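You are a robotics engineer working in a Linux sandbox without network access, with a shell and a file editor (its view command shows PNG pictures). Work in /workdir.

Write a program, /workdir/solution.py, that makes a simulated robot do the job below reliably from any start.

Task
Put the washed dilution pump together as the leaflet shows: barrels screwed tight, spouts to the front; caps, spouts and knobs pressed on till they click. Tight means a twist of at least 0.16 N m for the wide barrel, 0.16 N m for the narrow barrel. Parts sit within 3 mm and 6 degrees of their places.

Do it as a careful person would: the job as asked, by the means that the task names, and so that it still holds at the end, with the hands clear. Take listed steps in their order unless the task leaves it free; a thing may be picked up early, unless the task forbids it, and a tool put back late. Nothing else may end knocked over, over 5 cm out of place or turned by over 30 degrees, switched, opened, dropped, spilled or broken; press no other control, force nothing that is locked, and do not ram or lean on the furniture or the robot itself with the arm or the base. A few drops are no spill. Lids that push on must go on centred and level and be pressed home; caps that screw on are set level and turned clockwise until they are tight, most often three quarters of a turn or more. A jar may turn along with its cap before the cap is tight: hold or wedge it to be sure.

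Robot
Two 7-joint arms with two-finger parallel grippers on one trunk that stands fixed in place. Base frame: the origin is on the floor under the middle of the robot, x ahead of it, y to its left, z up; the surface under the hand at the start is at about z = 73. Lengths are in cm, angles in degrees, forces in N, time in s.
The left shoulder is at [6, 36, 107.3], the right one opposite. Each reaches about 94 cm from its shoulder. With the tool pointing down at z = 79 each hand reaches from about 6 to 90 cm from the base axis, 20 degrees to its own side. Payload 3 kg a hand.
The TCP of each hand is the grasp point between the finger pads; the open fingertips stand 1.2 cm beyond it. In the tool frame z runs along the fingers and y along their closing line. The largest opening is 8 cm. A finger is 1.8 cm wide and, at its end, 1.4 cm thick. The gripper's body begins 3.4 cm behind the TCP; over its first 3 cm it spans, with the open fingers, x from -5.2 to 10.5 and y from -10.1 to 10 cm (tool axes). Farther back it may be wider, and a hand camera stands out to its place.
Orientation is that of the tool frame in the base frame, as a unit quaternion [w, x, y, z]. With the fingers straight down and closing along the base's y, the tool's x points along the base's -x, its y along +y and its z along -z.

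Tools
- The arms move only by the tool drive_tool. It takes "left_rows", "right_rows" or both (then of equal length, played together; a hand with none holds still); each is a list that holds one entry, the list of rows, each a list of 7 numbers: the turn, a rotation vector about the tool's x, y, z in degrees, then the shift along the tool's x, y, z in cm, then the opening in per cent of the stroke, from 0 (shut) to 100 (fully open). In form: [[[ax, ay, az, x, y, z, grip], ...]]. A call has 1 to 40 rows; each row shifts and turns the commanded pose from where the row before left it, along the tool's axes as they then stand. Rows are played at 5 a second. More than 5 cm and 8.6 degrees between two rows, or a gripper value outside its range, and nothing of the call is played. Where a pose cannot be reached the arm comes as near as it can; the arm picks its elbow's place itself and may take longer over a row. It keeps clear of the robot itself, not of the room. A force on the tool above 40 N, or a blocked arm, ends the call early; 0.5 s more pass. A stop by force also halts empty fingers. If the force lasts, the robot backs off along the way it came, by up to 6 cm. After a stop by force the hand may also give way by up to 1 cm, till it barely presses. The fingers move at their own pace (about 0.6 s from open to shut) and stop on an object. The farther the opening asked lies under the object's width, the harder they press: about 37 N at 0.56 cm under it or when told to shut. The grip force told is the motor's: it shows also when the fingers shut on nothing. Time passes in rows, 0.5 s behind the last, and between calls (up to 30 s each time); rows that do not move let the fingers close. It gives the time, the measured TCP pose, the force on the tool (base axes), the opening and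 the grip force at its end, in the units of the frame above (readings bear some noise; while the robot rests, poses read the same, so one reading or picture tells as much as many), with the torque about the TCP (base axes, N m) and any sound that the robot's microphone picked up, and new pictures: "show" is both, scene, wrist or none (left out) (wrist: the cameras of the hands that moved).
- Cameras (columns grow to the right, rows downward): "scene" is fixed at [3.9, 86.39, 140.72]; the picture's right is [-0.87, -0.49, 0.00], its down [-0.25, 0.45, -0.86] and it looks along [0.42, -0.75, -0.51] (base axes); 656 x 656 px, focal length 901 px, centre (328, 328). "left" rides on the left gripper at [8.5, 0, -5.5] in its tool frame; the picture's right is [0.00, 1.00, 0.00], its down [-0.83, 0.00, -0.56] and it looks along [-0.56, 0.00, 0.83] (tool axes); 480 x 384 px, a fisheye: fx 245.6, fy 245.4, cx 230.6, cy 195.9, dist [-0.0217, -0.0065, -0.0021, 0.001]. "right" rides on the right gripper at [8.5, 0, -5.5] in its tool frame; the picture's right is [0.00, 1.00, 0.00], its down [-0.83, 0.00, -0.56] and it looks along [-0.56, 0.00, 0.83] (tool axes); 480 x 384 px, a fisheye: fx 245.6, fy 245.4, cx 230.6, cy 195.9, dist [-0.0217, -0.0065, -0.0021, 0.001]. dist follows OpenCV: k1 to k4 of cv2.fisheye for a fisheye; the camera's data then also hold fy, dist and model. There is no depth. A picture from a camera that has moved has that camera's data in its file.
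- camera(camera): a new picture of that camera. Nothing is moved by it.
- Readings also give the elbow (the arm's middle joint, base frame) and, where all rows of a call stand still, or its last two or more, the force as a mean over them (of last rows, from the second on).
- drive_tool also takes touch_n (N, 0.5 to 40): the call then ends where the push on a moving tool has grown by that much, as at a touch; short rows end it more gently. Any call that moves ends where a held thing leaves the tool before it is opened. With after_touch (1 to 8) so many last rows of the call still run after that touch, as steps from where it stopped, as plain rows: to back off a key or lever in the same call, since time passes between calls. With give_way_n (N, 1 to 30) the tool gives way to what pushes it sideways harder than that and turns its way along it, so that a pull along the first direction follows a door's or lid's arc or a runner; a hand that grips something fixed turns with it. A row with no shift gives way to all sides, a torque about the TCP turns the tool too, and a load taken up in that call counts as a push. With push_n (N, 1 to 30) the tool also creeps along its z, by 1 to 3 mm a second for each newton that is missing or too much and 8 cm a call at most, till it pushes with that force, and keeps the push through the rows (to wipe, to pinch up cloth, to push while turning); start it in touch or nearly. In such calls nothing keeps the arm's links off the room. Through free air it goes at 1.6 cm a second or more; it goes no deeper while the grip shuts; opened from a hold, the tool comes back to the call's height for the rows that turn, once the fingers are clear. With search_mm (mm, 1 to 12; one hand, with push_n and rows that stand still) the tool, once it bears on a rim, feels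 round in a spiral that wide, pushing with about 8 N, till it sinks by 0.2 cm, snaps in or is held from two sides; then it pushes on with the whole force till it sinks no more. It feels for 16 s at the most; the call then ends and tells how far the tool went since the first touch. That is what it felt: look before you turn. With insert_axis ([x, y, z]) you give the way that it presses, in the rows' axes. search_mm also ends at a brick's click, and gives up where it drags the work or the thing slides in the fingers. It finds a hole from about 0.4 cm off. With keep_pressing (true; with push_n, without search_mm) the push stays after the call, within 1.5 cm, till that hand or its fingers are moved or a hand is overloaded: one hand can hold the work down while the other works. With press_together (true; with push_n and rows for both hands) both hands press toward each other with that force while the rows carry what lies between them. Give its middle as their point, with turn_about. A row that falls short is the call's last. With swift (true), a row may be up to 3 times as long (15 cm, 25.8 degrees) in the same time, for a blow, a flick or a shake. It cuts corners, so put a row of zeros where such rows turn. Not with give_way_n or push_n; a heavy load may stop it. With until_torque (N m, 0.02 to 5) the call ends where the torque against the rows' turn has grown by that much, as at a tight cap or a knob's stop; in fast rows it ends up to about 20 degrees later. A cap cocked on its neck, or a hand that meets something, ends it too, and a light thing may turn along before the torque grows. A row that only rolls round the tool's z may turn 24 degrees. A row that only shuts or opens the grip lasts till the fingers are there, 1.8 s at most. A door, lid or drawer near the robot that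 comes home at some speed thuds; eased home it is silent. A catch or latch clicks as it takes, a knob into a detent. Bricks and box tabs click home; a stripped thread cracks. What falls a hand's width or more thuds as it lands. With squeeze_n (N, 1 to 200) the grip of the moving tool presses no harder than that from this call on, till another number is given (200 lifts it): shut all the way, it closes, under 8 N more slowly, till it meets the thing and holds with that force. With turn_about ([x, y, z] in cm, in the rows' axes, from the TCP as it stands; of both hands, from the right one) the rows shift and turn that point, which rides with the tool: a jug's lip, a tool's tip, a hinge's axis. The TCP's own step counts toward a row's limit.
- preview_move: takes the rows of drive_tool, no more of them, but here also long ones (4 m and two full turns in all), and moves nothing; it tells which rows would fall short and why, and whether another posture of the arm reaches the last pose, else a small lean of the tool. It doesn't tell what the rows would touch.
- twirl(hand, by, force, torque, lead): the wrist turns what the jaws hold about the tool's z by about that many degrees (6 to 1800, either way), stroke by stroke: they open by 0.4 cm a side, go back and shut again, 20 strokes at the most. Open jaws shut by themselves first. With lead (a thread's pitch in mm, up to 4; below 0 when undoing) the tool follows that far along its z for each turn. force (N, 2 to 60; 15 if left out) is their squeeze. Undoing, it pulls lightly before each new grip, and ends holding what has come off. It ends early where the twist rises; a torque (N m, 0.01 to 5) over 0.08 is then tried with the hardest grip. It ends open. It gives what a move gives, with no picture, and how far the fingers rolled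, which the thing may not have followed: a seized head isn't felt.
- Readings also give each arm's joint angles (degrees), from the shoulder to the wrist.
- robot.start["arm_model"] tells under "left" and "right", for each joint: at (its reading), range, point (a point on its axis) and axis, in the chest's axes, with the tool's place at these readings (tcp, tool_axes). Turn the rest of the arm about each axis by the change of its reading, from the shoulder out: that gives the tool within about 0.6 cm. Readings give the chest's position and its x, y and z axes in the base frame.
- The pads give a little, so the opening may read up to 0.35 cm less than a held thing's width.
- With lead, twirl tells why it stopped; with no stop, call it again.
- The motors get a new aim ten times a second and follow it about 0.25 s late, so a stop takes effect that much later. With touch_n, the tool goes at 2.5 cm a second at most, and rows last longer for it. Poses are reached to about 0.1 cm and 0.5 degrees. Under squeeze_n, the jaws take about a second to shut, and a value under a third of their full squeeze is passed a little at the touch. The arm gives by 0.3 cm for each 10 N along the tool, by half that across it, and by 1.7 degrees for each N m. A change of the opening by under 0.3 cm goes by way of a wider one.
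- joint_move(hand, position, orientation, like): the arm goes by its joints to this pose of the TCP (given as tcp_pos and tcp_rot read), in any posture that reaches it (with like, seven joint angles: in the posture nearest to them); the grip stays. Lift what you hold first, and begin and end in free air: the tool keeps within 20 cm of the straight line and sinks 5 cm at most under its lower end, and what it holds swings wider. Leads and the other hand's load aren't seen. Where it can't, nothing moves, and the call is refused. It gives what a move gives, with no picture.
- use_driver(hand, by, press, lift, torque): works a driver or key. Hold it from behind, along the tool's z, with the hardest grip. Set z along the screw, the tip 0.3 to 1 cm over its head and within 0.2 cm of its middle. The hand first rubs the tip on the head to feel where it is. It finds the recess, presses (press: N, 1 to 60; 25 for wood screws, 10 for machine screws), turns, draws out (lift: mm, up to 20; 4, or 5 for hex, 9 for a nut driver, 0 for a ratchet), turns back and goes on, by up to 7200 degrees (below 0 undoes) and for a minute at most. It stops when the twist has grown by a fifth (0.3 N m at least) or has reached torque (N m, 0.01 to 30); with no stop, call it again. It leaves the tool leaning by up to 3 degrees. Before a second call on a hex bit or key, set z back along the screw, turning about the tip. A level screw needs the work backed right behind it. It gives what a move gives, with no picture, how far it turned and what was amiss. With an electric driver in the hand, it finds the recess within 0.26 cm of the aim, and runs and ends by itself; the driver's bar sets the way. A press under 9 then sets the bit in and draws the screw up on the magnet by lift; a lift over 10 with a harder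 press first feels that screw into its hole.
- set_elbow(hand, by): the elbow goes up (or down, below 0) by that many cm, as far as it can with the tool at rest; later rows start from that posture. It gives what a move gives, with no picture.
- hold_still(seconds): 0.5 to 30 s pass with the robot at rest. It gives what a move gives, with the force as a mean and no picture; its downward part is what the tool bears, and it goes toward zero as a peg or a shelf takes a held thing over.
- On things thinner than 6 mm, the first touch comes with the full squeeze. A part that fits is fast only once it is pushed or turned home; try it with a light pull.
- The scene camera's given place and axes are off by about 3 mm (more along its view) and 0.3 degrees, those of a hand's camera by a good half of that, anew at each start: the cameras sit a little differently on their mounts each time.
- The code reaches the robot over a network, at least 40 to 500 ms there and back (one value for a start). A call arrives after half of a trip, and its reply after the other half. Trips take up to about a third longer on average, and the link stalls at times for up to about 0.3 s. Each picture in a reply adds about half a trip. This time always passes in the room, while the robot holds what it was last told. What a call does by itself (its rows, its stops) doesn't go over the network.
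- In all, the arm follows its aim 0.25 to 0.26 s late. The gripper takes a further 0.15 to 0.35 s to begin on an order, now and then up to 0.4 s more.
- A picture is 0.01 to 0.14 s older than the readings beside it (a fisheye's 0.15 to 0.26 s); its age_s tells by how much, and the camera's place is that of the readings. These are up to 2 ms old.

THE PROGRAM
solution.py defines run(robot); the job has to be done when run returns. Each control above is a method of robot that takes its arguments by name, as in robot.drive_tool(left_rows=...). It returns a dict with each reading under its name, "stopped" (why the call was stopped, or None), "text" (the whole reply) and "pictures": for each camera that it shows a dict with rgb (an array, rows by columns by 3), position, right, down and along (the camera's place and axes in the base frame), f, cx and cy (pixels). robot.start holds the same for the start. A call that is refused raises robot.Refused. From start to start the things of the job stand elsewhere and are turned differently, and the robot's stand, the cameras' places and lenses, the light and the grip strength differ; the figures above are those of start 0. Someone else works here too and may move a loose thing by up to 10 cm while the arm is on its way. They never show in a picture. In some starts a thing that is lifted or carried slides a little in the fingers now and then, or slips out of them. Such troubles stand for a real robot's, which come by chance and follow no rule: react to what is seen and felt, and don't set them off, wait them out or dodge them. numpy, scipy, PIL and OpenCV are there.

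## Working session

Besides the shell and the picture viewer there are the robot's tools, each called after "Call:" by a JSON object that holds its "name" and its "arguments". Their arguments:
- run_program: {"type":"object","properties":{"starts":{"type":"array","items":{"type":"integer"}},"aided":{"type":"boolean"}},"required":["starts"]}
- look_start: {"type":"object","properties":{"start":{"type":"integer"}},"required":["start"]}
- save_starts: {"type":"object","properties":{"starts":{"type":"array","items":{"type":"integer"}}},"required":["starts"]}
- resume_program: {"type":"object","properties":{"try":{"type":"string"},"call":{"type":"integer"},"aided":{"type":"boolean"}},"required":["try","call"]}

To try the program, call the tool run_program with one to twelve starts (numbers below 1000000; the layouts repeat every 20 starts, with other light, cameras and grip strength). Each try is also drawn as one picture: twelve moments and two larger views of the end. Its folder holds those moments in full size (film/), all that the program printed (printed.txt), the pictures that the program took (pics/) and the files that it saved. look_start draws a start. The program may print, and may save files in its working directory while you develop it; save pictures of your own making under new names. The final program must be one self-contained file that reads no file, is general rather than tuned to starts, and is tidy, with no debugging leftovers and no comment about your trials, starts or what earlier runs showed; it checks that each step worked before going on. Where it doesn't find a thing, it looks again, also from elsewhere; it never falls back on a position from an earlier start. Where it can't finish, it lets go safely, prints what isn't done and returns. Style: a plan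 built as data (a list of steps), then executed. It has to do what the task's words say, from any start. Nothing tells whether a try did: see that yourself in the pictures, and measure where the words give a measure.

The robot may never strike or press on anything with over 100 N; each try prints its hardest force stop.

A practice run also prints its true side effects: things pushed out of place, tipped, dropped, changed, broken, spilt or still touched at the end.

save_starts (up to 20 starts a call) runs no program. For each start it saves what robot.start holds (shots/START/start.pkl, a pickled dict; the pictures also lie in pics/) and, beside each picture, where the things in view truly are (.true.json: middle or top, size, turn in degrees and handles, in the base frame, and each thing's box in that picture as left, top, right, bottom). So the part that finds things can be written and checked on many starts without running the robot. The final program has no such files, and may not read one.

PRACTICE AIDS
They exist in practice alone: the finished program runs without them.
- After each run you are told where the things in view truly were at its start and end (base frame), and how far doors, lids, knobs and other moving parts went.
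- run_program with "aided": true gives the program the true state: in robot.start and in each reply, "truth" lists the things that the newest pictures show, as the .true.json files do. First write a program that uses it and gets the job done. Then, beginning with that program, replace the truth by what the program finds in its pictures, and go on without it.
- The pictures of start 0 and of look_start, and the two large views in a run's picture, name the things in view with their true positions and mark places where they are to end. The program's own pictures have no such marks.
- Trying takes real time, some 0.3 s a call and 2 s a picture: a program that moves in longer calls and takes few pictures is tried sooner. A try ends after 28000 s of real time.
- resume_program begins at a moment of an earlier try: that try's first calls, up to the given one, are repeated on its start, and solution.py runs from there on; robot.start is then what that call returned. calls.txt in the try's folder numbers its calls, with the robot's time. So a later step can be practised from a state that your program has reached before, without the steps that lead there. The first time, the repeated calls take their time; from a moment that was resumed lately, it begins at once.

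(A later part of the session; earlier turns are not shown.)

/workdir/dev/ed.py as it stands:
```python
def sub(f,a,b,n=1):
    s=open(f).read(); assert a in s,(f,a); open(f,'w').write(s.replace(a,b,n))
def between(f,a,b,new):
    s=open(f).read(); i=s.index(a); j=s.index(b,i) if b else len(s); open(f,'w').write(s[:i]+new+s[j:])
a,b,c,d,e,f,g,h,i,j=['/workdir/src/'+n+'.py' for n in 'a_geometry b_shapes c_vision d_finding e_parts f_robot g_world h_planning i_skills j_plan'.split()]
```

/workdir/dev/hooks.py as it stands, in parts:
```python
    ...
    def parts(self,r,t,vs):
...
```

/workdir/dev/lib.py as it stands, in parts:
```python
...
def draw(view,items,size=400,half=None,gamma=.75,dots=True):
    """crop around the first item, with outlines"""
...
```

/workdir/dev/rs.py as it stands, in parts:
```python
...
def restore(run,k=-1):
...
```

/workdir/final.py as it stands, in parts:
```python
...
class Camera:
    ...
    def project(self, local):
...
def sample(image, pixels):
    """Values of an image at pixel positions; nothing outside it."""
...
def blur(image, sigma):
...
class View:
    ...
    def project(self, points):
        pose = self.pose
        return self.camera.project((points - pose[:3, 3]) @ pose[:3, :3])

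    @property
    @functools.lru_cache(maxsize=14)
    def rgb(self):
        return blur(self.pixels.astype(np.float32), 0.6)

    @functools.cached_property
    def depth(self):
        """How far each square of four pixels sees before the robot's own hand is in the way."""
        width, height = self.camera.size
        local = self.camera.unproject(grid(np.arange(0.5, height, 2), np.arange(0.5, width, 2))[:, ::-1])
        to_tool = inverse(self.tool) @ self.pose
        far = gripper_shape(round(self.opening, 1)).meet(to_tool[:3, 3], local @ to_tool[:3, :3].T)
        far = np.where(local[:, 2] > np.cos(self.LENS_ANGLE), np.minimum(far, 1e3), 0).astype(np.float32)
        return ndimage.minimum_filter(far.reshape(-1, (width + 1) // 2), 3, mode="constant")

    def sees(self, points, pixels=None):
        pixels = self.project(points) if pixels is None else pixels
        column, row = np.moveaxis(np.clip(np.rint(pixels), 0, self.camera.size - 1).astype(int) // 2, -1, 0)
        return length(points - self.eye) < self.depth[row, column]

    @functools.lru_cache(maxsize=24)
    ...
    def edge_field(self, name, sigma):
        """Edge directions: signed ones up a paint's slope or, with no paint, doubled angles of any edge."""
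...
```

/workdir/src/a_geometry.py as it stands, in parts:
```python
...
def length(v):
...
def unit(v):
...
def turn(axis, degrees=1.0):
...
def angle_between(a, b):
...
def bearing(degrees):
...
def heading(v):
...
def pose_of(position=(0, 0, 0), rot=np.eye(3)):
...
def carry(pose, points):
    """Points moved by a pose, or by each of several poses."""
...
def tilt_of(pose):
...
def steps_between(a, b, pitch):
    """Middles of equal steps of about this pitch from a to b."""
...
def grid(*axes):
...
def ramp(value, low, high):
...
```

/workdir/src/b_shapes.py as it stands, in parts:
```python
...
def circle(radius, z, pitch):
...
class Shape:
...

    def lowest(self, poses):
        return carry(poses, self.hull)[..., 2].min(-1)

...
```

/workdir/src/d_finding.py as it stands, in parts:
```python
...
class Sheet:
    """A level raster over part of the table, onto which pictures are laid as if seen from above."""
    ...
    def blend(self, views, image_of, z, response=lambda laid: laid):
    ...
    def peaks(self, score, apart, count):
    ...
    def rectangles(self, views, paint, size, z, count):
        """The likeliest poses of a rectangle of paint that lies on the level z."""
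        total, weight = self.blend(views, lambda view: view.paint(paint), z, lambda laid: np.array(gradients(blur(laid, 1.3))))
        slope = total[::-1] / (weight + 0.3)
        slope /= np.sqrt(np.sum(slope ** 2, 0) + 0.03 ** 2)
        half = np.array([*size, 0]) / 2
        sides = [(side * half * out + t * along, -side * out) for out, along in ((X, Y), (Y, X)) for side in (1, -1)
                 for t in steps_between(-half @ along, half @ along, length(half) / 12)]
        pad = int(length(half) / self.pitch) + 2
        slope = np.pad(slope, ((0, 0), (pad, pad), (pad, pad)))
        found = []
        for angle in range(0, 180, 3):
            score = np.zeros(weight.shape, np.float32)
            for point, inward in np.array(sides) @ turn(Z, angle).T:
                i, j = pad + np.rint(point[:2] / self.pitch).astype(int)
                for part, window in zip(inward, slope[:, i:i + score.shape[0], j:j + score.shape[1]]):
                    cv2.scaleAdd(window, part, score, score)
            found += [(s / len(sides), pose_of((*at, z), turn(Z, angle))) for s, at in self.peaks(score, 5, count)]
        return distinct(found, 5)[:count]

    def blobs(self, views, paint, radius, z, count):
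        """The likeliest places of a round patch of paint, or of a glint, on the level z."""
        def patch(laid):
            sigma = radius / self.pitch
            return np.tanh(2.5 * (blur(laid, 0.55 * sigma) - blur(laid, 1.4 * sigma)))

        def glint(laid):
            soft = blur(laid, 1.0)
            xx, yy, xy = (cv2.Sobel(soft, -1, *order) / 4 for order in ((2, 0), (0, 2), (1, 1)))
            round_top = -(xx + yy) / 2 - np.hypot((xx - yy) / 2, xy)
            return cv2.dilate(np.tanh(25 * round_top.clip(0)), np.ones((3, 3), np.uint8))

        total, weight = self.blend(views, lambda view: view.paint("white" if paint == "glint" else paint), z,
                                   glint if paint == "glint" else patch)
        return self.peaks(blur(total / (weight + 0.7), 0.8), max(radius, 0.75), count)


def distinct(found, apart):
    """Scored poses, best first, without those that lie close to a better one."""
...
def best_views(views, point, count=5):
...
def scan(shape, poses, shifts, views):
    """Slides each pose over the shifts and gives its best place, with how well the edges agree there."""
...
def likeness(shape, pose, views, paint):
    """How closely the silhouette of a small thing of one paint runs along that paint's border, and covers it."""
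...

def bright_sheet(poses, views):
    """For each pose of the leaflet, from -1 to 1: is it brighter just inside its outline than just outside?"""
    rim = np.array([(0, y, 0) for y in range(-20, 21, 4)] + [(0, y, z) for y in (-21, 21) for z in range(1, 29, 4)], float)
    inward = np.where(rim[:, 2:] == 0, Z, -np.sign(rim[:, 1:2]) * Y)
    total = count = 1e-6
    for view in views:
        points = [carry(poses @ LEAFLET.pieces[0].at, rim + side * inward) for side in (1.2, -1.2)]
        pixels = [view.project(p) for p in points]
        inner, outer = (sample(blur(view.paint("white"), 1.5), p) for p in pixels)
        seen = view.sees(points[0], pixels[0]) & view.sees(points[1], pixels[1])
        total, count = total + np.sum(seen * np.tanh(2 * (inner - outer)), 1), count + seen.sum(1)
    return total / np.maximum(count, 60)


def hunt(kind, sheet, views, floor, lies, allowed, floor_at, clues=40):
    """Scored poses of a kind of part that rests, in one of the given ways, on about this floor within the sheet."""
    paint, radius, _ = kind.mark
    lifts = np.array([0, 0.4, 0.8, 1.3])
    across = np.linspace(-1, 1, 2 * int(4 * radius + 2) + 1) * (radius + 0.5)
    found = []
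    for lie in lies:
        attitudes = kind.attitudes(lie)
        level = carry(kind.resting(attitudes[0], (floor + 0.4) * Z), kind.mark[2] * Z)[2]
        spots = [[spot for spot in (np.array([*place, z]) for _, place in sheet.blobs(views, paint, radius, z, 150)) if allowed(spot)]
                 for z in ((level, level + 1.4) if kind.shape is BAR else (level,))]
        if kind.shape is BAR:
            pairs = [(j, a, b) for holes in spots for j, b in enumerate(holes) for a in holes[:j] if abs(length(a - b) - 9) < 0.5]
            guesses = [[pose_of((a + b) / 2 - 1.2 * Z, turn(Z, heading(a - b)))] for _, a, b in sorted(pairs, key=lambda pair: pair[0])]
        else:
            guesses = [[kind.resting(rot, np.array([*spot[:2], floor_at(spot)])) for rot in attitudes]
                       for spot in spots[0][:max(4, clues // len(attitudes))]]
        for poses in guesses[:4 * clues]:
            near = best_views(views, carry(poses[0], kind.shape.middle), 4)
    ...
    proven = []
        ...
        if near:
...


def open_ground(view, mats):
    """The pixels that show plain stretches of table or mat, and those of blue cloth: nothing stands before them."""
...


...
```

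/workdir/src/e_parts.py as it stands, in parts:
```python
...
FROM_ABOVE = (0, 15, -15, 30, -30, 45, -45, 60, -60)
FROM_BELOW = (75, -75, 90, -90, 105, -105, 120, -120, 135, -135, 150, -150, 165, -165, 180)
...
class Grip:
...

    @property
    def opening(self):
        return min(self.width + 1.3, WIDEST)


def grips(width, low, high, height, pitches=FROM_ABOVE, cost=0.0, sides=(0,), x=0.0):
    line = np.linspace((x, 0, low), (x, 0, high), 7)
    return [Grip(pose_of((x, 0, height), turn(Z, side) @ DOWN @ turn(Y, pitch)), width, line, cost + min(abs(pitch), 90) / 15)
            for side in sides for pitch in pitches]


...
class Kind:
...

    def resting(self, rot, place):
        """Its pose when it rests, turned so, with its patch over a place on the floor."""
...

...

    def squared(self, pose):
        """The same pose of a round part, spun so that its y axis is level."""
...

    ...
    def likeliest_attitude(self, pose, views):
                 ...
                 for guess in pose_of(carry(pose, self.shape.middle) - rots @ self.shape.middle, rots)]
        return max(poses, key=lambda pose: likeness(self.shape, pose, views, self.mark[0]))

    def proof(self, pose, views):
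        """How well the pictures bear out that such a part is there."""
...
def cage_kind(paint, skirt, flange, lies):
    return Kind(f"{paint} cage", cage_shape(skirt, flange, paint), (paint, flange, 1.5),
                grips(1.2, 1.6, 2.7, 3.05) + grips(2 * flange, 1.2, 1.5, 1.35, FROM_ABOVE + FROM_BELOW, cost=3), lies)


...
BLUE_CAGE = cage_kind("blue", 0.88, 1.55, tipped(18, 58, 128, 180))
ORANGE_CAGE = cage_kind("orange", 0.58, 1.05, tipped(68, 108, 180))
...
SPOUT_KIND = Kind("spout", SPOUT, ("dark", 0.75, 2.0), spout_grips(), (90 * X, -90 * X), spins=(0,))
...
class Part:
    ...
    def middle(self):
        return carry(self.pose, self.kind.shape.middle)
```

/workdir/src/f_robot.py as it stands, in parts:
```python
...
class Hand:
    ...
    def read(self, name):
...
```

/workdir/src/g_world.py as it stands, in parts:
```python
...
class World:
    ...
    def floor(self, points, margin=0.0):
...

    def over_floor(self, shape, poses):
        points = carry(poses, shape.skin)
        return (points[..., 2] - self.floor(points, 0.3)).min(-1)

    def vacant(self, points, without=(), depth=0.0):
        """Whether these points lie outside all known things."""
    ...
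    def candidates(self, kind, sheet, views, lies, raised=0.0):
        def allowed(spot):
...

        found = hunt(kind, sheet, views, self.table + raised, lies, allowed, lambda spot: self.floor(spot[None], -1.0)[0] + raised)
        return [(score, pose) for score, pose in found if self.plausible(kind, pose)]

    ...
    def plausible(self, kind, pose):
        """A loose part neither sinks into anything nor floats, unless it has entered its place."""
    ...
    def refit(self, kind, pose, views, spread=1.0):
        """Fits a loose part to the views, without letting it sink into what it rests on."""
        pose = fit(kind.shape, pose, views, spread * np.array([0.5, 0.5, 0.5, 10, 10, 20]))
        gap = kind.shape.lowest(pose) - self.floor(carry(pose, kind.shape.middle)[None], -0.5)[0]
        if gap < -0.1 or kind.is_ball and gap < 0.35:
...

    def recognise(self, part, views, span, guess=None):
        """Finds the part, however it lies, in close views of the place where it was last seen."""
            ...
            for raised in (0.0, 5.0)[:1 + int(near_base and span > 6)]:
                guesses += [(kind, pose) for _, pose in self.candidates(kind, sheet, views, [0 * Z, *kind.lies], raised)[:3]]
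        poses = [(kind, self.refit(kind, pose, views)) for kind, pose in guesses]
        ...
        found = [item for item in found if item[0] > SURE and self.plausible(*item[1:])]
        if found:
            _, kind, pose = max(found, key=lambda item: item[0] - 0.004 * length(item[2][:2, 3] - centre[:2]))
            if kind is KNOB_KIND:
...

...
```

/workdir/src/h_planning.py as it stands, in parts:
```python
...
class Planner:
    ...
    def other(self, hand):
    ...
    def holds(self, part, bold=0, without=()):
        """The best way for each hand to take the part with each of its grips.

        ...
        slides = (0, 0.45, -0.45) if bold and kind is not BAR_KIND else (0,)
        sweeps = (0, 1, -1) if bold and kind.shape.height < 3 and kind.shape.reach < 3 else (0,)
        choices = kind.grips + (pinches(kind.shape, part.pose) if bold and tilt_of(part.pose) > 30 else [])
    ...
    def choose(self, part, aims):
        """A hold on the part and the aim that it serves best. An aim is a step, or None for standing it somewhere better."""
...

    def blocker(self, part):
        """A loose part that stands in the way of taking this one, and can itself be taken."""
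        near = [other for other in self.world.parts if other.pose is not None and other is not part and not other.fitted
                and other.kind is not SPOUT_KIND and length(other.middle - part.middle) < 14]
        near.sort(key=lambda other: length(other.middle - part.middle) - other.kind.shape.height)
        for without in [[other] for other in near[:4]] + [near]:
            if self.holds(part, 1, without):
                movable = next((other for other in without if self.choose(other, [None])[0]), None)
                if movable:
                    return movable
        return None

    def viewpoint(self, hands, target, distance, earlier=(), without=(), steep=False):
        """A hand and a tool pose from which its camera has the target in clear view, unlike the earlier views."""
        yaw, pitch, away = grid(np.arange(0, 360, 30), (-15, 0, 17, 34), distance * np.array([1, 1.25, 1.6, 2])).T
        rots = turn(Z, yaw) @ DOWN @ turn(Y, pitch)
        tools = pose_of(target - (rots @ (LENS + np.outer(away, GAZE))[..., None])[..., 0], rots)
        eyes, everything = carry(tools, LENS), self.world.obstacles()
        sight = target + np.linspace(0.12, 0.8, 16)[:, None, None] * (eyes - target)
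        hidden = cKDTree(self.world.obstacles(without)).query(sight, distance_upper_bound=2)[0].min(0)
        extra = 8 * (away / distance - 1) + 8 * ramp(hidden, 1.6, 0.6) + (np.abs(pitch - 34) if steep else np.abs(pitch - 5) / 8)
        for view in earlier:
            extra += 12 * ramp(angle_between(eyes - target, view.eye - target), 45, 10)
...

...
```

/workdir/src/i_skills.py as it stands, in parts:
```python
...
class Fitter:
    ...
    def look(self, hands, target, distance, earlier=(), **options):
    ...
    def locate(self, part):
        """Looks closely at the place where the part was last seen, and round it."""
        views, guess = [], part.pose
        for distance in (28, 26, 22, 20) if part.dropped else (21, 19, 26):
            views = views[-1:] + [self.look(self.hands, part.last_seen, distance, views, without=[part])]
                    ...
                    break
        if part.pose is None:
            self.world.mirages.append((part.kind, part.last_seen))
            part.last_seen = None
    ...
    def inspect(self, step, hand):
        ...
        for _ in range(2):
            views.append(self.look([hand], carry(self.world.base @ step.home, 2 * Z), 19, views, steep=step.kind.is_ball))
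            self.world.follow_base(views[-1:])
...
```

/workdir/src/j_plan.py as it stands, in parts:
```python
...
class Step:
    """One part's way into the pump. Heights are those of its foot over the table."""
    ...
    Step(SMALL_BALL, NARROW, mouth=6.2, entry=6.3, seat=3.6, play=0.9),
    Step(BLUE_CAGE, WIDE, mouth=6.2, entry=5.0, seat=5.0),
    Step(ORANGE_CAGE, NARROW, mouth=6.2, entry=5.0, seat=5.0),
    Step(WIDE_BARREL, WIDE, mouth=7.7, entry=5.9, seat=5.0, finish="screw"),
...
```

```bash
cd /workdir; python3 - <<'P'
exec(open('dev/ed.py').read())
sub(b,'''    def lowest(self, poses):''','''    @functools.cached_property
    def spine(self):
        """Points along the axes of the round pieces, with the axis's direction and the radius at each."""
        rings = [(carry(piece.at, z * Z), piece.at[:3, 2], a[0])
                 for piece in self.pieces for a, b in piece.bands for z in steps_between(a[1], b[1], 0.6)]
        return [np.array(column) for column in zip(*rings)]

    def lowest(self, poses):''')
between(d,"def hunt(","def open_ground(",'''def flanks(shape, poses, views):
    """For many poses at once: how well the pictures show the straight flanks of the shape's round pieces."""
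    centres, tangents, radii = shape.spine
    points, ahead = carry(poses, centres), carry(poses, centres + 0.1 * tangents)
    total = count = 0.0
    for view in views:
        pixels, scale = view.project(points), view.camera.focal[0] / length(points - view.eye)
        step = view.project(ahead) - pixels
        normals = unit(step)[..., ::-1] * (1, -1)
        nx, ny = np.moveaxis(normals, -1, 0)
        found = sum(sample(view.edge_field("", 2.0), pixels + side * normals * (radii * scale)[..., None]) for side in (1, -1))
        weight = view.sees(points, pixels) * ramp(length(step) / scale, 0, 0.1)
        total += np.sum(weight * (found[..., 0] * (nx * nx - ny * ny) + found[..., 1] * 2 * nx * ny), 1)
        count += weight.sum(1)
    return total / np.maximum(count, 0.6 * len(views) * len(radii))


def proven(kind, found, views, count):
    """The best of some scored guesses, fitted and scored anew."""
    poses = []
    for _, pose in sorted(found, key=lambda item: -item[0])[:count]:
        near = best_views(views, carry(pose, kind.shape.middle))
        if near:
            pose = fit(kind.shape, pose, near, (0.3, 0.3, 0.3, 5, 5, 10), windows=(3, 2, 1.5))
            poses.append((kind.proof(pose, near), pose))
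    return poses


def hunt(kind, sheet, views, floor, lies, allowed, floor_at, clues=40):
    """Scored poses of a kind of part that rests, in one of the given ways, on about this floor within the sheet."""
    paint, radius, _ = kind.mark
    lifts = np.array([0, 0.4, 0.8, 1.3])
    across = np.linspace(-1, 1, 2 * int(4 * radius + 2) + 1) * (radius + 0.5)
    found = []
    for lie in lies:
        attitudes = kind.attitudes(lie)
        level = carry(kind.resting(attitudes[0], (floor + 0.4) * Z), kind.mark[2] * Z)[2]
        spots = [[spot for spot in (np.array([*place, z]) for _, place in sheet.blobs(views, paint, radius, z, 150)) if allowed(spot)]
                 for z in ((level, level + 1.4) if kind.shape is BAR else (level,))]
        if kind.shape is BAR:
            pairs = [(j, a, b) for holes in spots for j, b in enumerate(holes) for a in holes[:j] if abs(length(a - b) - 9) < 0.5]
            guesses = [[pose_of((a + b) / 2 - 1.2 * Z, turn(Z, heading(a - b)))] for _, a, b in sorted(pairs, key=lambda pair: pair[0])]
        else:
            guesses = [[kind.resting(rot, np.array([*spot[:2], floor_at(spot)])) for rot in attitudes]
                       for spot in spots[0][:max(4, clues // len(attitudes))]]
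        for poses in guesses[:4 * clues]:
            near = best_views(views, carry(poses[0], kind.shape.middle), 4)
            found += scan(kind.shape, poses, grid(across, across, lifts), near)[:1]
    return proven(kind, found, views, 14 if kind.is_ball else 6)


def rummage(kind, sheet, views, floor, allowed):
    """Scored poses of a long part that lies or leans in any way: turned every way about each likely patch of its paint."""
    paint, radius, height = kind.mark
    spots = [(score, pose_of((*place, z))) for z in floor + np.arange(0.7, 5, 0.7) for score, place in sheet.blobs(views, paint, radius, z, 25)]
    spots = [spot[:3, 3] for _, spot in distinct([item for item in spots if allowed(item[1][:3, 3])], 0.5)[:30]]
    rots, near = kind.any_attitude, np.linspace(-0.6, 0.6, 7)
    depths = kind.shape.lowest(pose_of(-height * rots[..., 2], rots))
    found = []
    for spot in spots:
        resting = rots[np.abs(spot[2] + depths - floor - 0.7) < 1.3]
        if len(resting):
            poses = pose_of(spot - height * resting[..., 2], resting)
            scores = flanks(kind.shape, poses, best_views(views, spot, 3))
            found += [(scores[k], poses[k]) for k in np.argsort(-scores)[:4]]
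    found = [scan(kind.shape, [pose], grid(near, near, near), best_views(views, pose[:3, 3], 4))[0]
             for _, pose in sorted(found, key=lambda item: -item[0])[:40]]
    return proven(kind, found, views, 6)


''')
sub(e,'''    def squared(self, pose):''','''    @functools.cached_property
    def any_attitude(self):
        apart, spins = (6, [0]) if self.spins == ROUND else (13, range(0, 360, 15))
        return np.concatenate([turn(Z, yaw) @ turn(Y, tilt) @ turn(Z, spins) for tilt in steps_between(0, 180, apart)
                               for yaw in steps_between(0, 360, apart / np.sin(np.radians(tilt)))])

    def squared(self, pose):''')
sub(g,"        return [(score, pose) for score, pose in found if self.plausible(kind, pose)]","        return sorted((item for item in found if self.plausible(kind, item[1])), key=lambda item: -item[0])")
P
cat > t2.py <<'P'
from dev.rs import *
cv2.setNumThreads(1)
cases=[('018_start8',10,'spout',[(84,85),(85,86),(86,87),(81,82)]),('017_start7',10,'spout',[(75,76),(79,80),(85,86),(93,94)]),('017_start8',5,'narrow barrel',None),('017_start8',6,'wide plunger',None),('018_start7',5,'narrow barrel',None)]
ims=[]
for run,k,name,pairs in cases:
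    F,W,P,S,V,states,R=restore(run,k); kind=PLAN[k].kind; W.parts[k].pose=None
    if name=='spout': W.parts[11].pose=None
    rs=[r for r in R if r[0]=='recognise' and r[1]==name and r[3]==4 and (pairs is None or (r[2][0][0],r[2][1][0]) in pairs)]
    for r in rs[:5]:
        vs=V(r[2]); T=[t for t in S[r[2][-1][0]]['truth'] if t['name']==name]
        if not T: continue
        t=min(T,key=lambda t:min(length(np.array(t['centre'])-v.eye) for v in vs)); c=np.array(t['centre'])
        for ext,pitch in ((5.5,.125),(19,.25)):
            sh=Sheet(c-ext,c+ext,pitch); t0=time.time()
            f=sorted(rummage(kind,sh,vs,W.table,lambda s:W.vacant(s,depth=-.25)),key=lambda a:-a[0]); t1=time.time()
            o=W.candidates(kind,sh,vs,[0*Z,*kind.lies]); t2=time.time()
            def d(f):
                if not f: return 'none'
                p=W.refit(kind,f[0][1],vs); return f"{f[0][0]:.2f} {kind.proof(p,vs):.2f} err {length(carry(p,kind.shape.middle)-c):.2f} tilt {tilt_of(p):.0f}/{t['tilt']}"
            print(run,name,r[2][0][0],ext,f'{t1-t0:.1f}s',d(f),'| old',f'{t2-t1:.1f}s',d(o),flush=True)
            if ext<6 and f and len(ims)<12: ims.append(draw(vs[-1],[(kind.shape,W.refit(kind,f[0][1],vs))],330))
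ims=(ims+[ims[0]*0]*12)[:12]
cv2.imwrite('v/a.png',np.vstack([np.hstack(ims[i:i+4]) for i in range(0,12,4)]))
P
OMP_NUM_THREADS=1 python3 t2.py | cut -c1-250
```

```text
018_start8 spout 81 5.5 2.4s 0.49 0.26 err 8.29 tilt 45/5 | old 4.7s 0.65 0.66 err 0.10 tilt 5/5
018_start8 spout 81 19 2.1s 0.50 0.28 err 8.41 tilt 43/5 | old 4.1s 0.64 0.66 err 0.10 tilt 5/5
018_start8 spout 84 5.5 2.6s 0.39 0.28 err 5.53 tilt 56/56 | old 5.2s 0.29 0.30 err 2.50 tilt 87/56
018_start8 spout 84 19 2.4s 0.41 0.40 err 6.22 tilt 47/56 | old 4.9s 0.33 0.30 err 14.65 tilt 2/56
018_start8 spout 85 5.5 2.5s 0.45 0.44 err 5.97 tilt 137/56 | old 4.7s 0.33 0.36 err 2.76 tilt 88/56
018_start8 spout 85 19 2.1s 0.41 0.32 err 19.70 tilt 41/56 | old 4.3s 0.36 0.37 err 2.77 tilt 86/56
018_start8 spout 86 5.5 2.0s 0.49 0.54 err 0.16 tilt 55/56 | old 4.5s 0.30 0.32 err 2.79 tilt 87/56
018_start8 spout 86 19 2.2s 0.40 0.41 err 21.92 tilt 108/56 | old 4.8s 0.30 0.33 err 2.79 tilt 86/56
017_start7 spout 75 5.5 2.2s 0.53 0.15 err 1.07 tilt 114/115 | old 4.8s 0.35 0.37 err 1.48 tilt 89/115
017_start7 spout 75 19 1.9s 0.52 0.39 err 8.24 tilt 83/115 | old 4.6s 0.39 0.38 err 9.48 tilt 2/115
017_start7 spout 79 5.5 2.3s 0.57 0.25 err 0.87 tilt 115/115 | old 4.2s 0.51 0.30 err 6.43 tilt 4/115
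017_start7 spout 79 19 2.0s 0.57 0.27 err 0.84 tilt 115/115 | old 3.7s 0.57 0.38 err 6.90 tilt 4/115
017_start7 spout 85 5.5 2.1s 0.58 0.33 err 1.23 tilt 122/115 | old 4.3s 0.40 0.39 err 0.14 tilt 90/115
017_start7 spout 85 19 2.0s 0.58 0.33 err 1.25 tilt 122/115 | old 4.7s 0.36 0.37 err 0.89 tilt 92/115
017_start7 spout 93 5.5 2.3s 0.57 0.26 err 0.86 tilt 116/115 | old 4.3s 0.52 0.37 err 7.66 tilt 3/115
017_start7 spout 93 19 1.8s 0.57 0.25 err 0.87 tilt 116/115 | old 3.7s 0.54 0.42 err 8.12 tilt 7/115
017_start8 narrow barrel 59 5.5 0.8s 0.44 0.50 err 0.46 tilt 8/0 | old 1.5s 0.66 0.68 err 0.18 tilt 0/0
017_start8 narrow barrel 59 19 0.7s 0.51 0.55 err 19.08 tilt 96/0 | old 5.6s 0.67 0.68 err 0.17 tilt 0/0
017_start8 narrow barrel 62 5.5 0.8s 0.52 0.58 err 0.33 tilt 5/0 | old 1.5s 0.69 0.69 err 0.09 tilt 0/0
017_start8 narrow barrel 62 19 0.8s 0.52 0.62 err 0.26 tilt 3/0 | old 5.8s 0.69 0.69 err 0.09 tilt 0/0
017_start8 wide plunger 67 5.5 0.9s 0.71 0.72 err 0.20 tilt 0/0 | old 4.7s 0.74 0.73 err 0.18 tilt 0/0
017_start8 wide plunger 67 19 0.7s 0.69 0.72 err 0.20 tilt 0/0 | old 5.4s 0.73 0.73 err 0.18 tilt 0/0
017_start8 wide plunger 70 5.5 0.9s 0.73 0.75 err 0.11 tilt 1/0 | old 4.7s 0.74 0.75 err 0.11 tilt 1/0
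017_start8 wide plunger 70 19 0.8s 0.72 0.75 err 0.11 tilt 1/0 | old 6.3s 0.75 0.75 err 0.12 tilt 1/0
018_start7 narrow barrel 40 5.5 0.7s 0.43 0.45 err 0.37 tilt 8/0 | old 1.6s 0.61 0.61 err 0.11 tilt 1/0
018_start7 narrow barrel 40 19 0.7s 0.32 0.31 err 23.22 tilt 112/0 | old 5.6s 0.62 0.62 err 0.16 tilt 0/0
018_start7 narrow barrel 43 5.5 0.6s 0.40 0.55 err 0.21 tilt 4/0 | old 1.6s 0.63 0.63 err 0.14 tilt 1/0
018_start7 narrow barrel 43 19 0.7s 0.40 0.56 err 0.20 tilt 4/0 | old 5.7s 0.63 0.63 err 0.15 tilt 1/0
018_start7 narrow barrel 44 5.5 0.7s 0.47 0.53 err 0.29 tilt 4/0 | old 1.6s 0.63 0.64 err 0.08 tilt 0/0
018_start7 narrow barrel 44 19 0.8s 0.27 0.29 err 1.31 tilt 13/0 | old 5.6s 0.63 0.64 err 0.08 tilt 0/0
018_start7 narrow barrel 47 5.5 0.6s 0.48 0.60 err 0.19 tilt 2/0 | old 1.5s 0.63 0.63 err 0.10 tilt 1/0
018_start7 narrow barrel 47 19 0.7s 0.40 0.57 err 0.21 tilt 3/0 | old 5.9s 0.63 0.63 err 0.09 tilt 1/0
018_start7 narrow barrel 48 5.5 0.8s 0.41 0.40 err 0.37 tilt 7/0 | old 1.9s 0.62 0.63 err 0.07 tilt 0/0
018_start7 narrow barrel 48 19 0.9s 0.27 0.28 err 1.27 tilt 13/0 | old 6.1s 0.62 0.63 err 0.06 tilt 1/0
```

View /workdir/v/a.png

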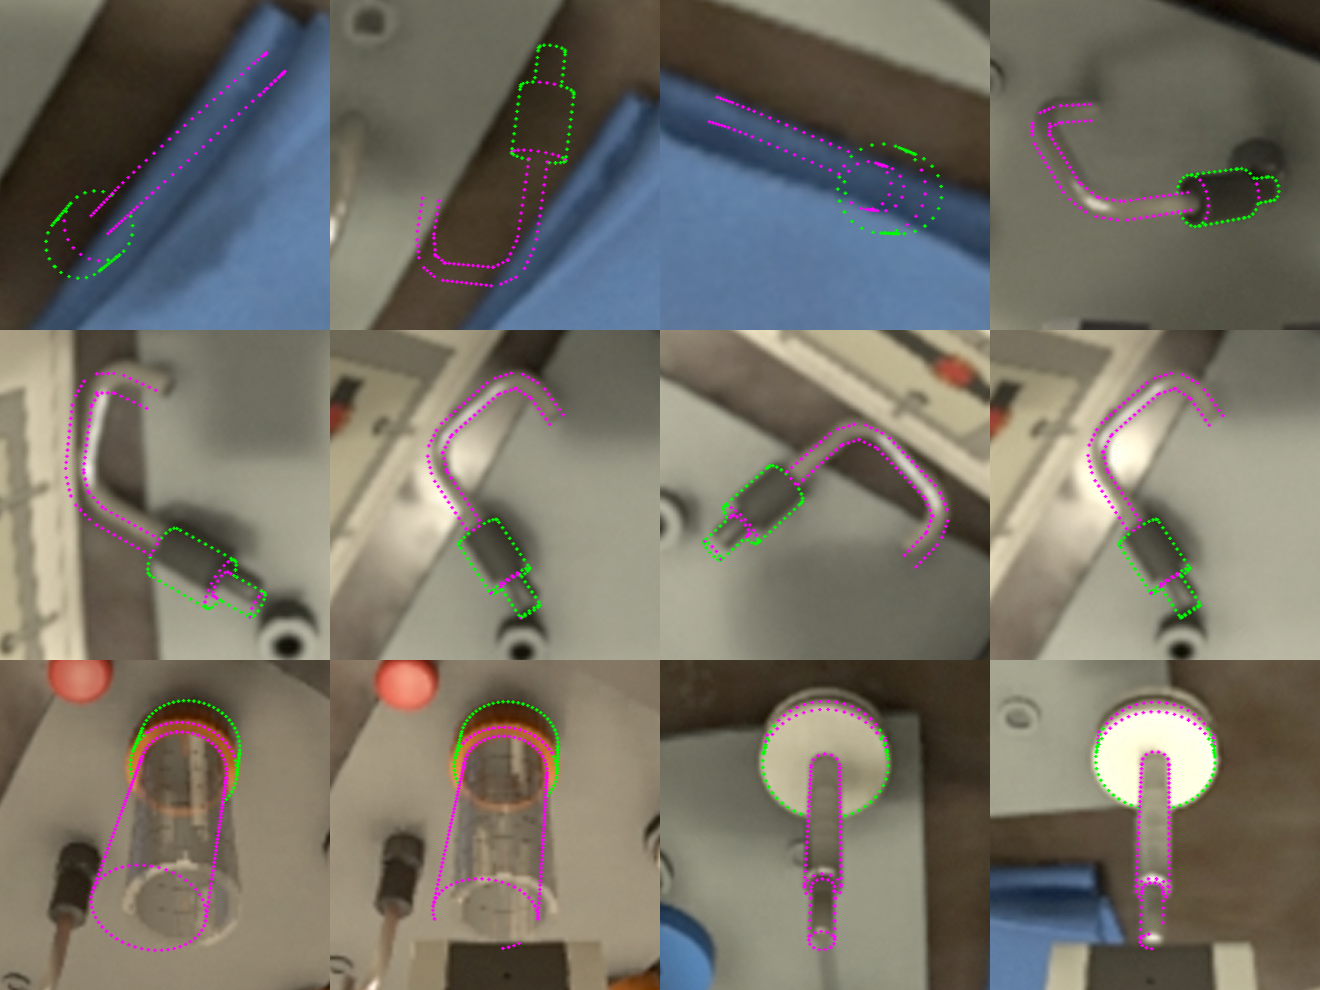

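```bash
cd /workdir; python3 - <<'P'
exec(open('dev/ed.py').read())
between(d,"        pad = int(length(half) / self.pitch) + 2","    def blobs(",'''        found = []
        for rot in turn(Z, np.arange(0, 180, 3)):
            score = self.correlate(slope, *np.moveaxis(np.array(sides) @ rot.T, 1, 0))
            found += [(s, pose_of((*at, z), rot)) for s, at in self.peaks(score, 5, count)]
        return distinct(found, 5)[:count]

    def correlate(self, layers, offsets, weights):
        """For each cell, the weighted mean of the layers at these offsets from it."""
        pad = int(length(offsets).max() / self.pitch) + 2
        padded, score = np.pad(layers, ((0, 0), (pad, pad), (pad, pad))), np.zeros(layers.shape[1:], np.float32)
        for (i, j), parts in zip(pad + np.rint(offsets[:, :2] / self.pitch).astype(int), weights):
            for part, window in zip(parts, padded[:, i:i + score.shape[0], j:j + score.shape[1]]):
                cv2.scaleAdd(window, part, score, score)
        return score / len(offsets)

    def tubes(self, views, shape, z, count):
        """The likeliest poses of a thin bright tube of this shape that lies flat on the level z."""
        def ridge(laid):
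            xx, yy, xy = (cv2.Sobel(blur(laid, 0.2 / self.pitch), -1, *order) / self.pitch ** 2 for order in ((0, 2), (2, 0), (1, 1)))
            return np.array([xx - yy, 2 * xy]) * (xx + yy < 0)

        total, weight = self.blend(views, lambda view: view.paint("white"), z, ridge)
        lines = total / (weight + 0.3)
        lines /= np.sqrt(np.sum(lines ** 2, 0) + 4 ** 2)
        centres, tangents, radii = shape.spine
        found = []
        for rot in np.concatenate([turn(Z, np.arange(0, 360, 6)) @ turn(X, side) for side in (90, -90)]):
            score = self.correlate(lines, centres[radii < 0.3] @ rot.T, bearing(2 * heading(tangents[radii < 0.3] @ rot.T)))
            found += [(s, pose_of((*at, z), rot)) for s, at in self.peaks(score, 3, count)]
        return distinct(sorted(found, key=lambda item: -item[0])[:20 * count], 1.5)[:count]

''')
between(d,"def flanks(","def proven(",'''def flanks(shape, poses, views):
    """For many poses at once: how well the pictures show both straight flanks of the shape's round pieces."""
    centres, tangents, radii = shape.spine
    points, ahead = carry(poses, centres), carry(poses, centres + 0.1 * tangents)
    total = count = 0.0
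    for view in views:
        pixels, scale = view.project(points), view.camera.focal[0] / length(points - view.eye)
        step = view.project(ahead) - pixels
        normals = unit(step)[..., ::-1] * (1, -1)
        wanted, aside = bearing(2 * heading(normals))[..., :2], normals * (radii * scale)[..., None]
        found = np.minimum(*[np.sum(wanted * sample(view.edge_field("", 2.0), pixels + side * aside), -1) for side in (1, -1)])
        weight = view.sees(points, pixels) * ramp(length(step) / scale, 0, 0.1)
        total, count = total + np.sum(weight * found, 1), count + weight.sum(1)
    return total / np.maximum(count, 0.8 * len(views) * len(radii))


''')
between(d,"    found = [scan(kind.shape, [pose], grid(near","def open_ground(",'''    found = sorted(found, key=lambda item: -item[0])[:40]
    if kind.shape is SPOUT:
        found += sheet.tubes(views, SPOUT, floor + 0.45, 12)
    found = [scan(kind.shape, [pose], grid(near, near, near), best_views(views, pose[:3, 3], 4))[0] for _, pose in found]
    return proven(kind, found, views, 10)


''')
sub(d,"def bright_sheet(",'''def hole_agrees(shape, pose, views):
    """From -1 to 1: do the end faces that the views look at show a hole, or none, as the shape has them?"""
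    total = 0.0
    for view in views:
        for z, facing in ((0, -1), (shape.height, 1)):
            light = sample(view.paint("white"), view.project(carry(pose, np.vstack([z * Z, circle(0.5, z, 0.2)[0]]))))
            hole = 2 * ramp(np.median(light[1:]) - light[0], 0.1, 0.4) - 1
            squarely = ramp(facing * pose[:3, 2] @ unit(view.eye - pose[:3, 3]), 0.3, 0.6)
            total += squarely * hole * (1 if facing == shape.holes[0][4] else -1)
    return np.clip(total, -1, 1)


def bright_sheet(''')
# kinds
sub(e,'''    def resting(self, rot, place):''','''    @property
    def is_stubby(self):
        """Small and round, with a hole in one end only."""
        return self.shape.reach < 1.7 and not self.is_ball

    @property
    def is_long(self):
        return self.shape.height > 5

    def resting(self, rot, place):''')
sub(e,"+ grips(2 * flange, 1.2, 1.5, 1.35, FROM_ABOVE + FROM_BELOW, cost=3), lies)","+ grips(2 * flange, 1.2, 1.5, 1.75, FROM_ABOVE + FROM_BELOW[:4], cost=3)\n                + grips(2 * flange, 1.2, 1.5, 1.35, FROM_BELOW, cost=3), lies)")
sub(j,"""    Step(BLUE_CAGE, WIDE, mouth=6.2, entry=5.0, seat=5.0),
    Step(ORANGE_CAGE, NARROW, mouth=6.2, entry=5.0, seat=5.0),""","""    Step(BLUE_CAGE, WIDE, mouth=6.2, entry=5.0, seat=5.0, play=0.6),
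    Step(ORANGE_CAGE, NARROW, mouth=6.2, entry=5.0, seat=5.0, play=0.6),""")
# world
sub(g,'''    def over_floor(self, shape, poses):
        points = carry(poses, shape.skin)
        return (points[..., 2] - self.floor(points, 0.3)).min(-1)''','''    def over_floor(self, shape, poses, margin=0.3):
        points = carry(poses, shape.skin)
        return (points[..., 2] - self.floor(points, margin)).min(-1)''')
sub(g,"gap = kind.shape.lowest(pose) - self.floor(carry(pose, kind.shape.middle)[None], -0.5)[0]","gap = self.over_floor(kind.shape, pose, -0.5)")
sub(g,"        return sorted((item for item in found if self.plausible(kind, item[1])), key=lambda item: -item[0])","""        found = [item for item in found if self.plausible(kind, item[1])]
        if kind.is_long and len(lies) > 1 and all(score < 0.6 for score, _ in found):
            found += [item for item in rummage(kind, sheet, views, self.table + raised, allowed) if self.plausible(kind, item[1])]
        return sorted(found, key=lambda item: -item[0])""")
sub(g,"[0 * Z, *kind.lies], raised)[:3]]","[0 * Z, *kind.lies], raised)[:4]]")
sub(g,"""        if found:
            _, kind, pose = max(found, key=lambda item: item[0] - 0.004 * length(item[2][:2, 3] - centre[:2]))""","""        if part.kind.is_stubby:
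            found = [(score + 0.1 * hole_agrees(kind.shape, pose, views), kind, pose) for score, kind, pose in found]
        if found:
            _, kind, pose = max(found, key=lambda item: item[0] - 0.004 * length(item[2][:2, 3] - centre[:2]))""")
sub(e,"key=lambda pose: likeness(self.shape, pose, views, self.mark[0]))","key=lambda pose: likeness(self.shape, pose, views, self.mark[0]) + 0.1 * hole_agrees(self.shape, pose, views))")
# planner
sub(h,"sweeps = (0, 1, -1) if bold and kind.shape.height < 3 and kind.shape.reach < 3 else (0,)","sweeps = (0, 1, -1) if bold and np.ptp(own[:, 2]) < 0.97 * np.ptp(own[:, 0]) + 0.3 and kind.shape.reach < 3 else (0,)")
between(h,"    def blocker(","    def viewpoint(",'''    def blocker(self, part):
        """A loose part that is in the hand's or the arm's way to this one, and can itself be taken."""
        def distance(other):
            return length(other.middle - part.middle) - 2.2 * other.kind.shape.height

        near = sorted((other for other in self.world.parts if other.pose is not None and other is not part and not other.fitted
                       and other.kind is not SPOUT_KIND and distance(other) < 12), key=distance)
        if not near or not self.holds(part, 1, near):
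            return None
        for count in (1, 2, len(near)):
            for without in itertools.combinations(near[:5] if count < 3 else near, count):
                if self.holds(part, 1, without):
                    movable = next((other for other in without if self.choose(other, [None])[0]), None)
                    if movable:
                        return movable
        return None

''')
sub(h,"without=(), steep=False):","without=(), side=None):")
sub(h,'''has the target in clear view, unlike the earlier views."""''','''has the target in clear view, from a given side or a new one."""''')
sub(h,"8 * ramp(hidden, 1.6, 0.6) + (np.abs(pitch - 34) if steep else np.abs(pitch - 5) / 8)","8 * ramp(hidden, 1.6, 0.6)\n        extra += np.abs(pitch - 5) / 8 if side is None else (angle_between(eyes - target, side) - angle_between(eyes - target, side).min()) / 2")
sub(i,"steep=step.kind.is_ball))","side=Z if step.kind.is_ball else None))")
between(i,"        views, guess = [], part.pose\n","        if part.pose is None:\n            self.world.mirages",'''        views, guess, end = [], part.pose, None
        for distance in (28, 26, 22, 20, 20) if part.dropped else (21, 19, 26, 20):
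            views = views[-1:] + [self.look(self.hands, part.last_seen, distance, views, without=[part], side=end)]
            if len(views) > 1 and any(self.world.recognise(part, views, span, guess) for span in (4, 18 if part.dropped else 13)):
                guess = part.pose
                end = part.unseen_end(views) if end is None else None
                if end is None and (max(length(view.eye - part.middle) for view in views) < 27 or distance <= 20):
                    break
''')
sub(e,'''        return carry(self.pose, self.kind.shape.middle)
''','''        return carry(self.pose, self.kind.shape.middle)

    def unseen_end(self, views):
        """A stubby part's ends are told apart by the hole; gives the way its upper end faces, if no view looks at that."""
        end = self.pose[:3, 2] * np.sign(self.pose[2, 2])
        return end if self.kind.is_stubby and all(angle_between(view.eye - self.middle, end) > 55 for view in views) else None
''') if open(e).read().rstrip().endswith("self.kind.shape.middle)") else print('?')
P
tail -12 src/e_parts.py; grep -n "lift" src/h_planning.py
```

```text
    searches: int = 0
    misses: list = field(default_factory=list)      # tool poses from which it was not got

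    @property
    def middle(self):
        return carry(self.pose, self.kind.shape.middle)

    def unseen_end(self, views):
        """A stubby part's ends are told apart by the hole; gives the way its upper end faces, if no view looks at that."""
        end = self.pose[:3, 2] * np.sign(self.pose[2, 2])
        return end if self.kind.is_stubby and all(angle_between(view.eye - self.middle, end) > 55 for view in views) else None

139:        lifts, spins = grid(np.arange(0, step.play + 0.01, 0.3), step.spins or step.kind.spins).T
140:        poses = shifted(self.world.base @ step.entered @ pose_of(rot=turn(Z, spins)), np.outer(lifts, Z))
141:        return poses, 3 * lifts + 0.1 * np.abs(spins) * bool(step.spins)
159:        goals = [(kind.resting(rot, spot[:3, 3] + lift * Z), cost + 5 * lift - 0.3 * worth)
160:                 for worth, spot in spots for rot, cost in rots for lift in (0, 0.5)]
```

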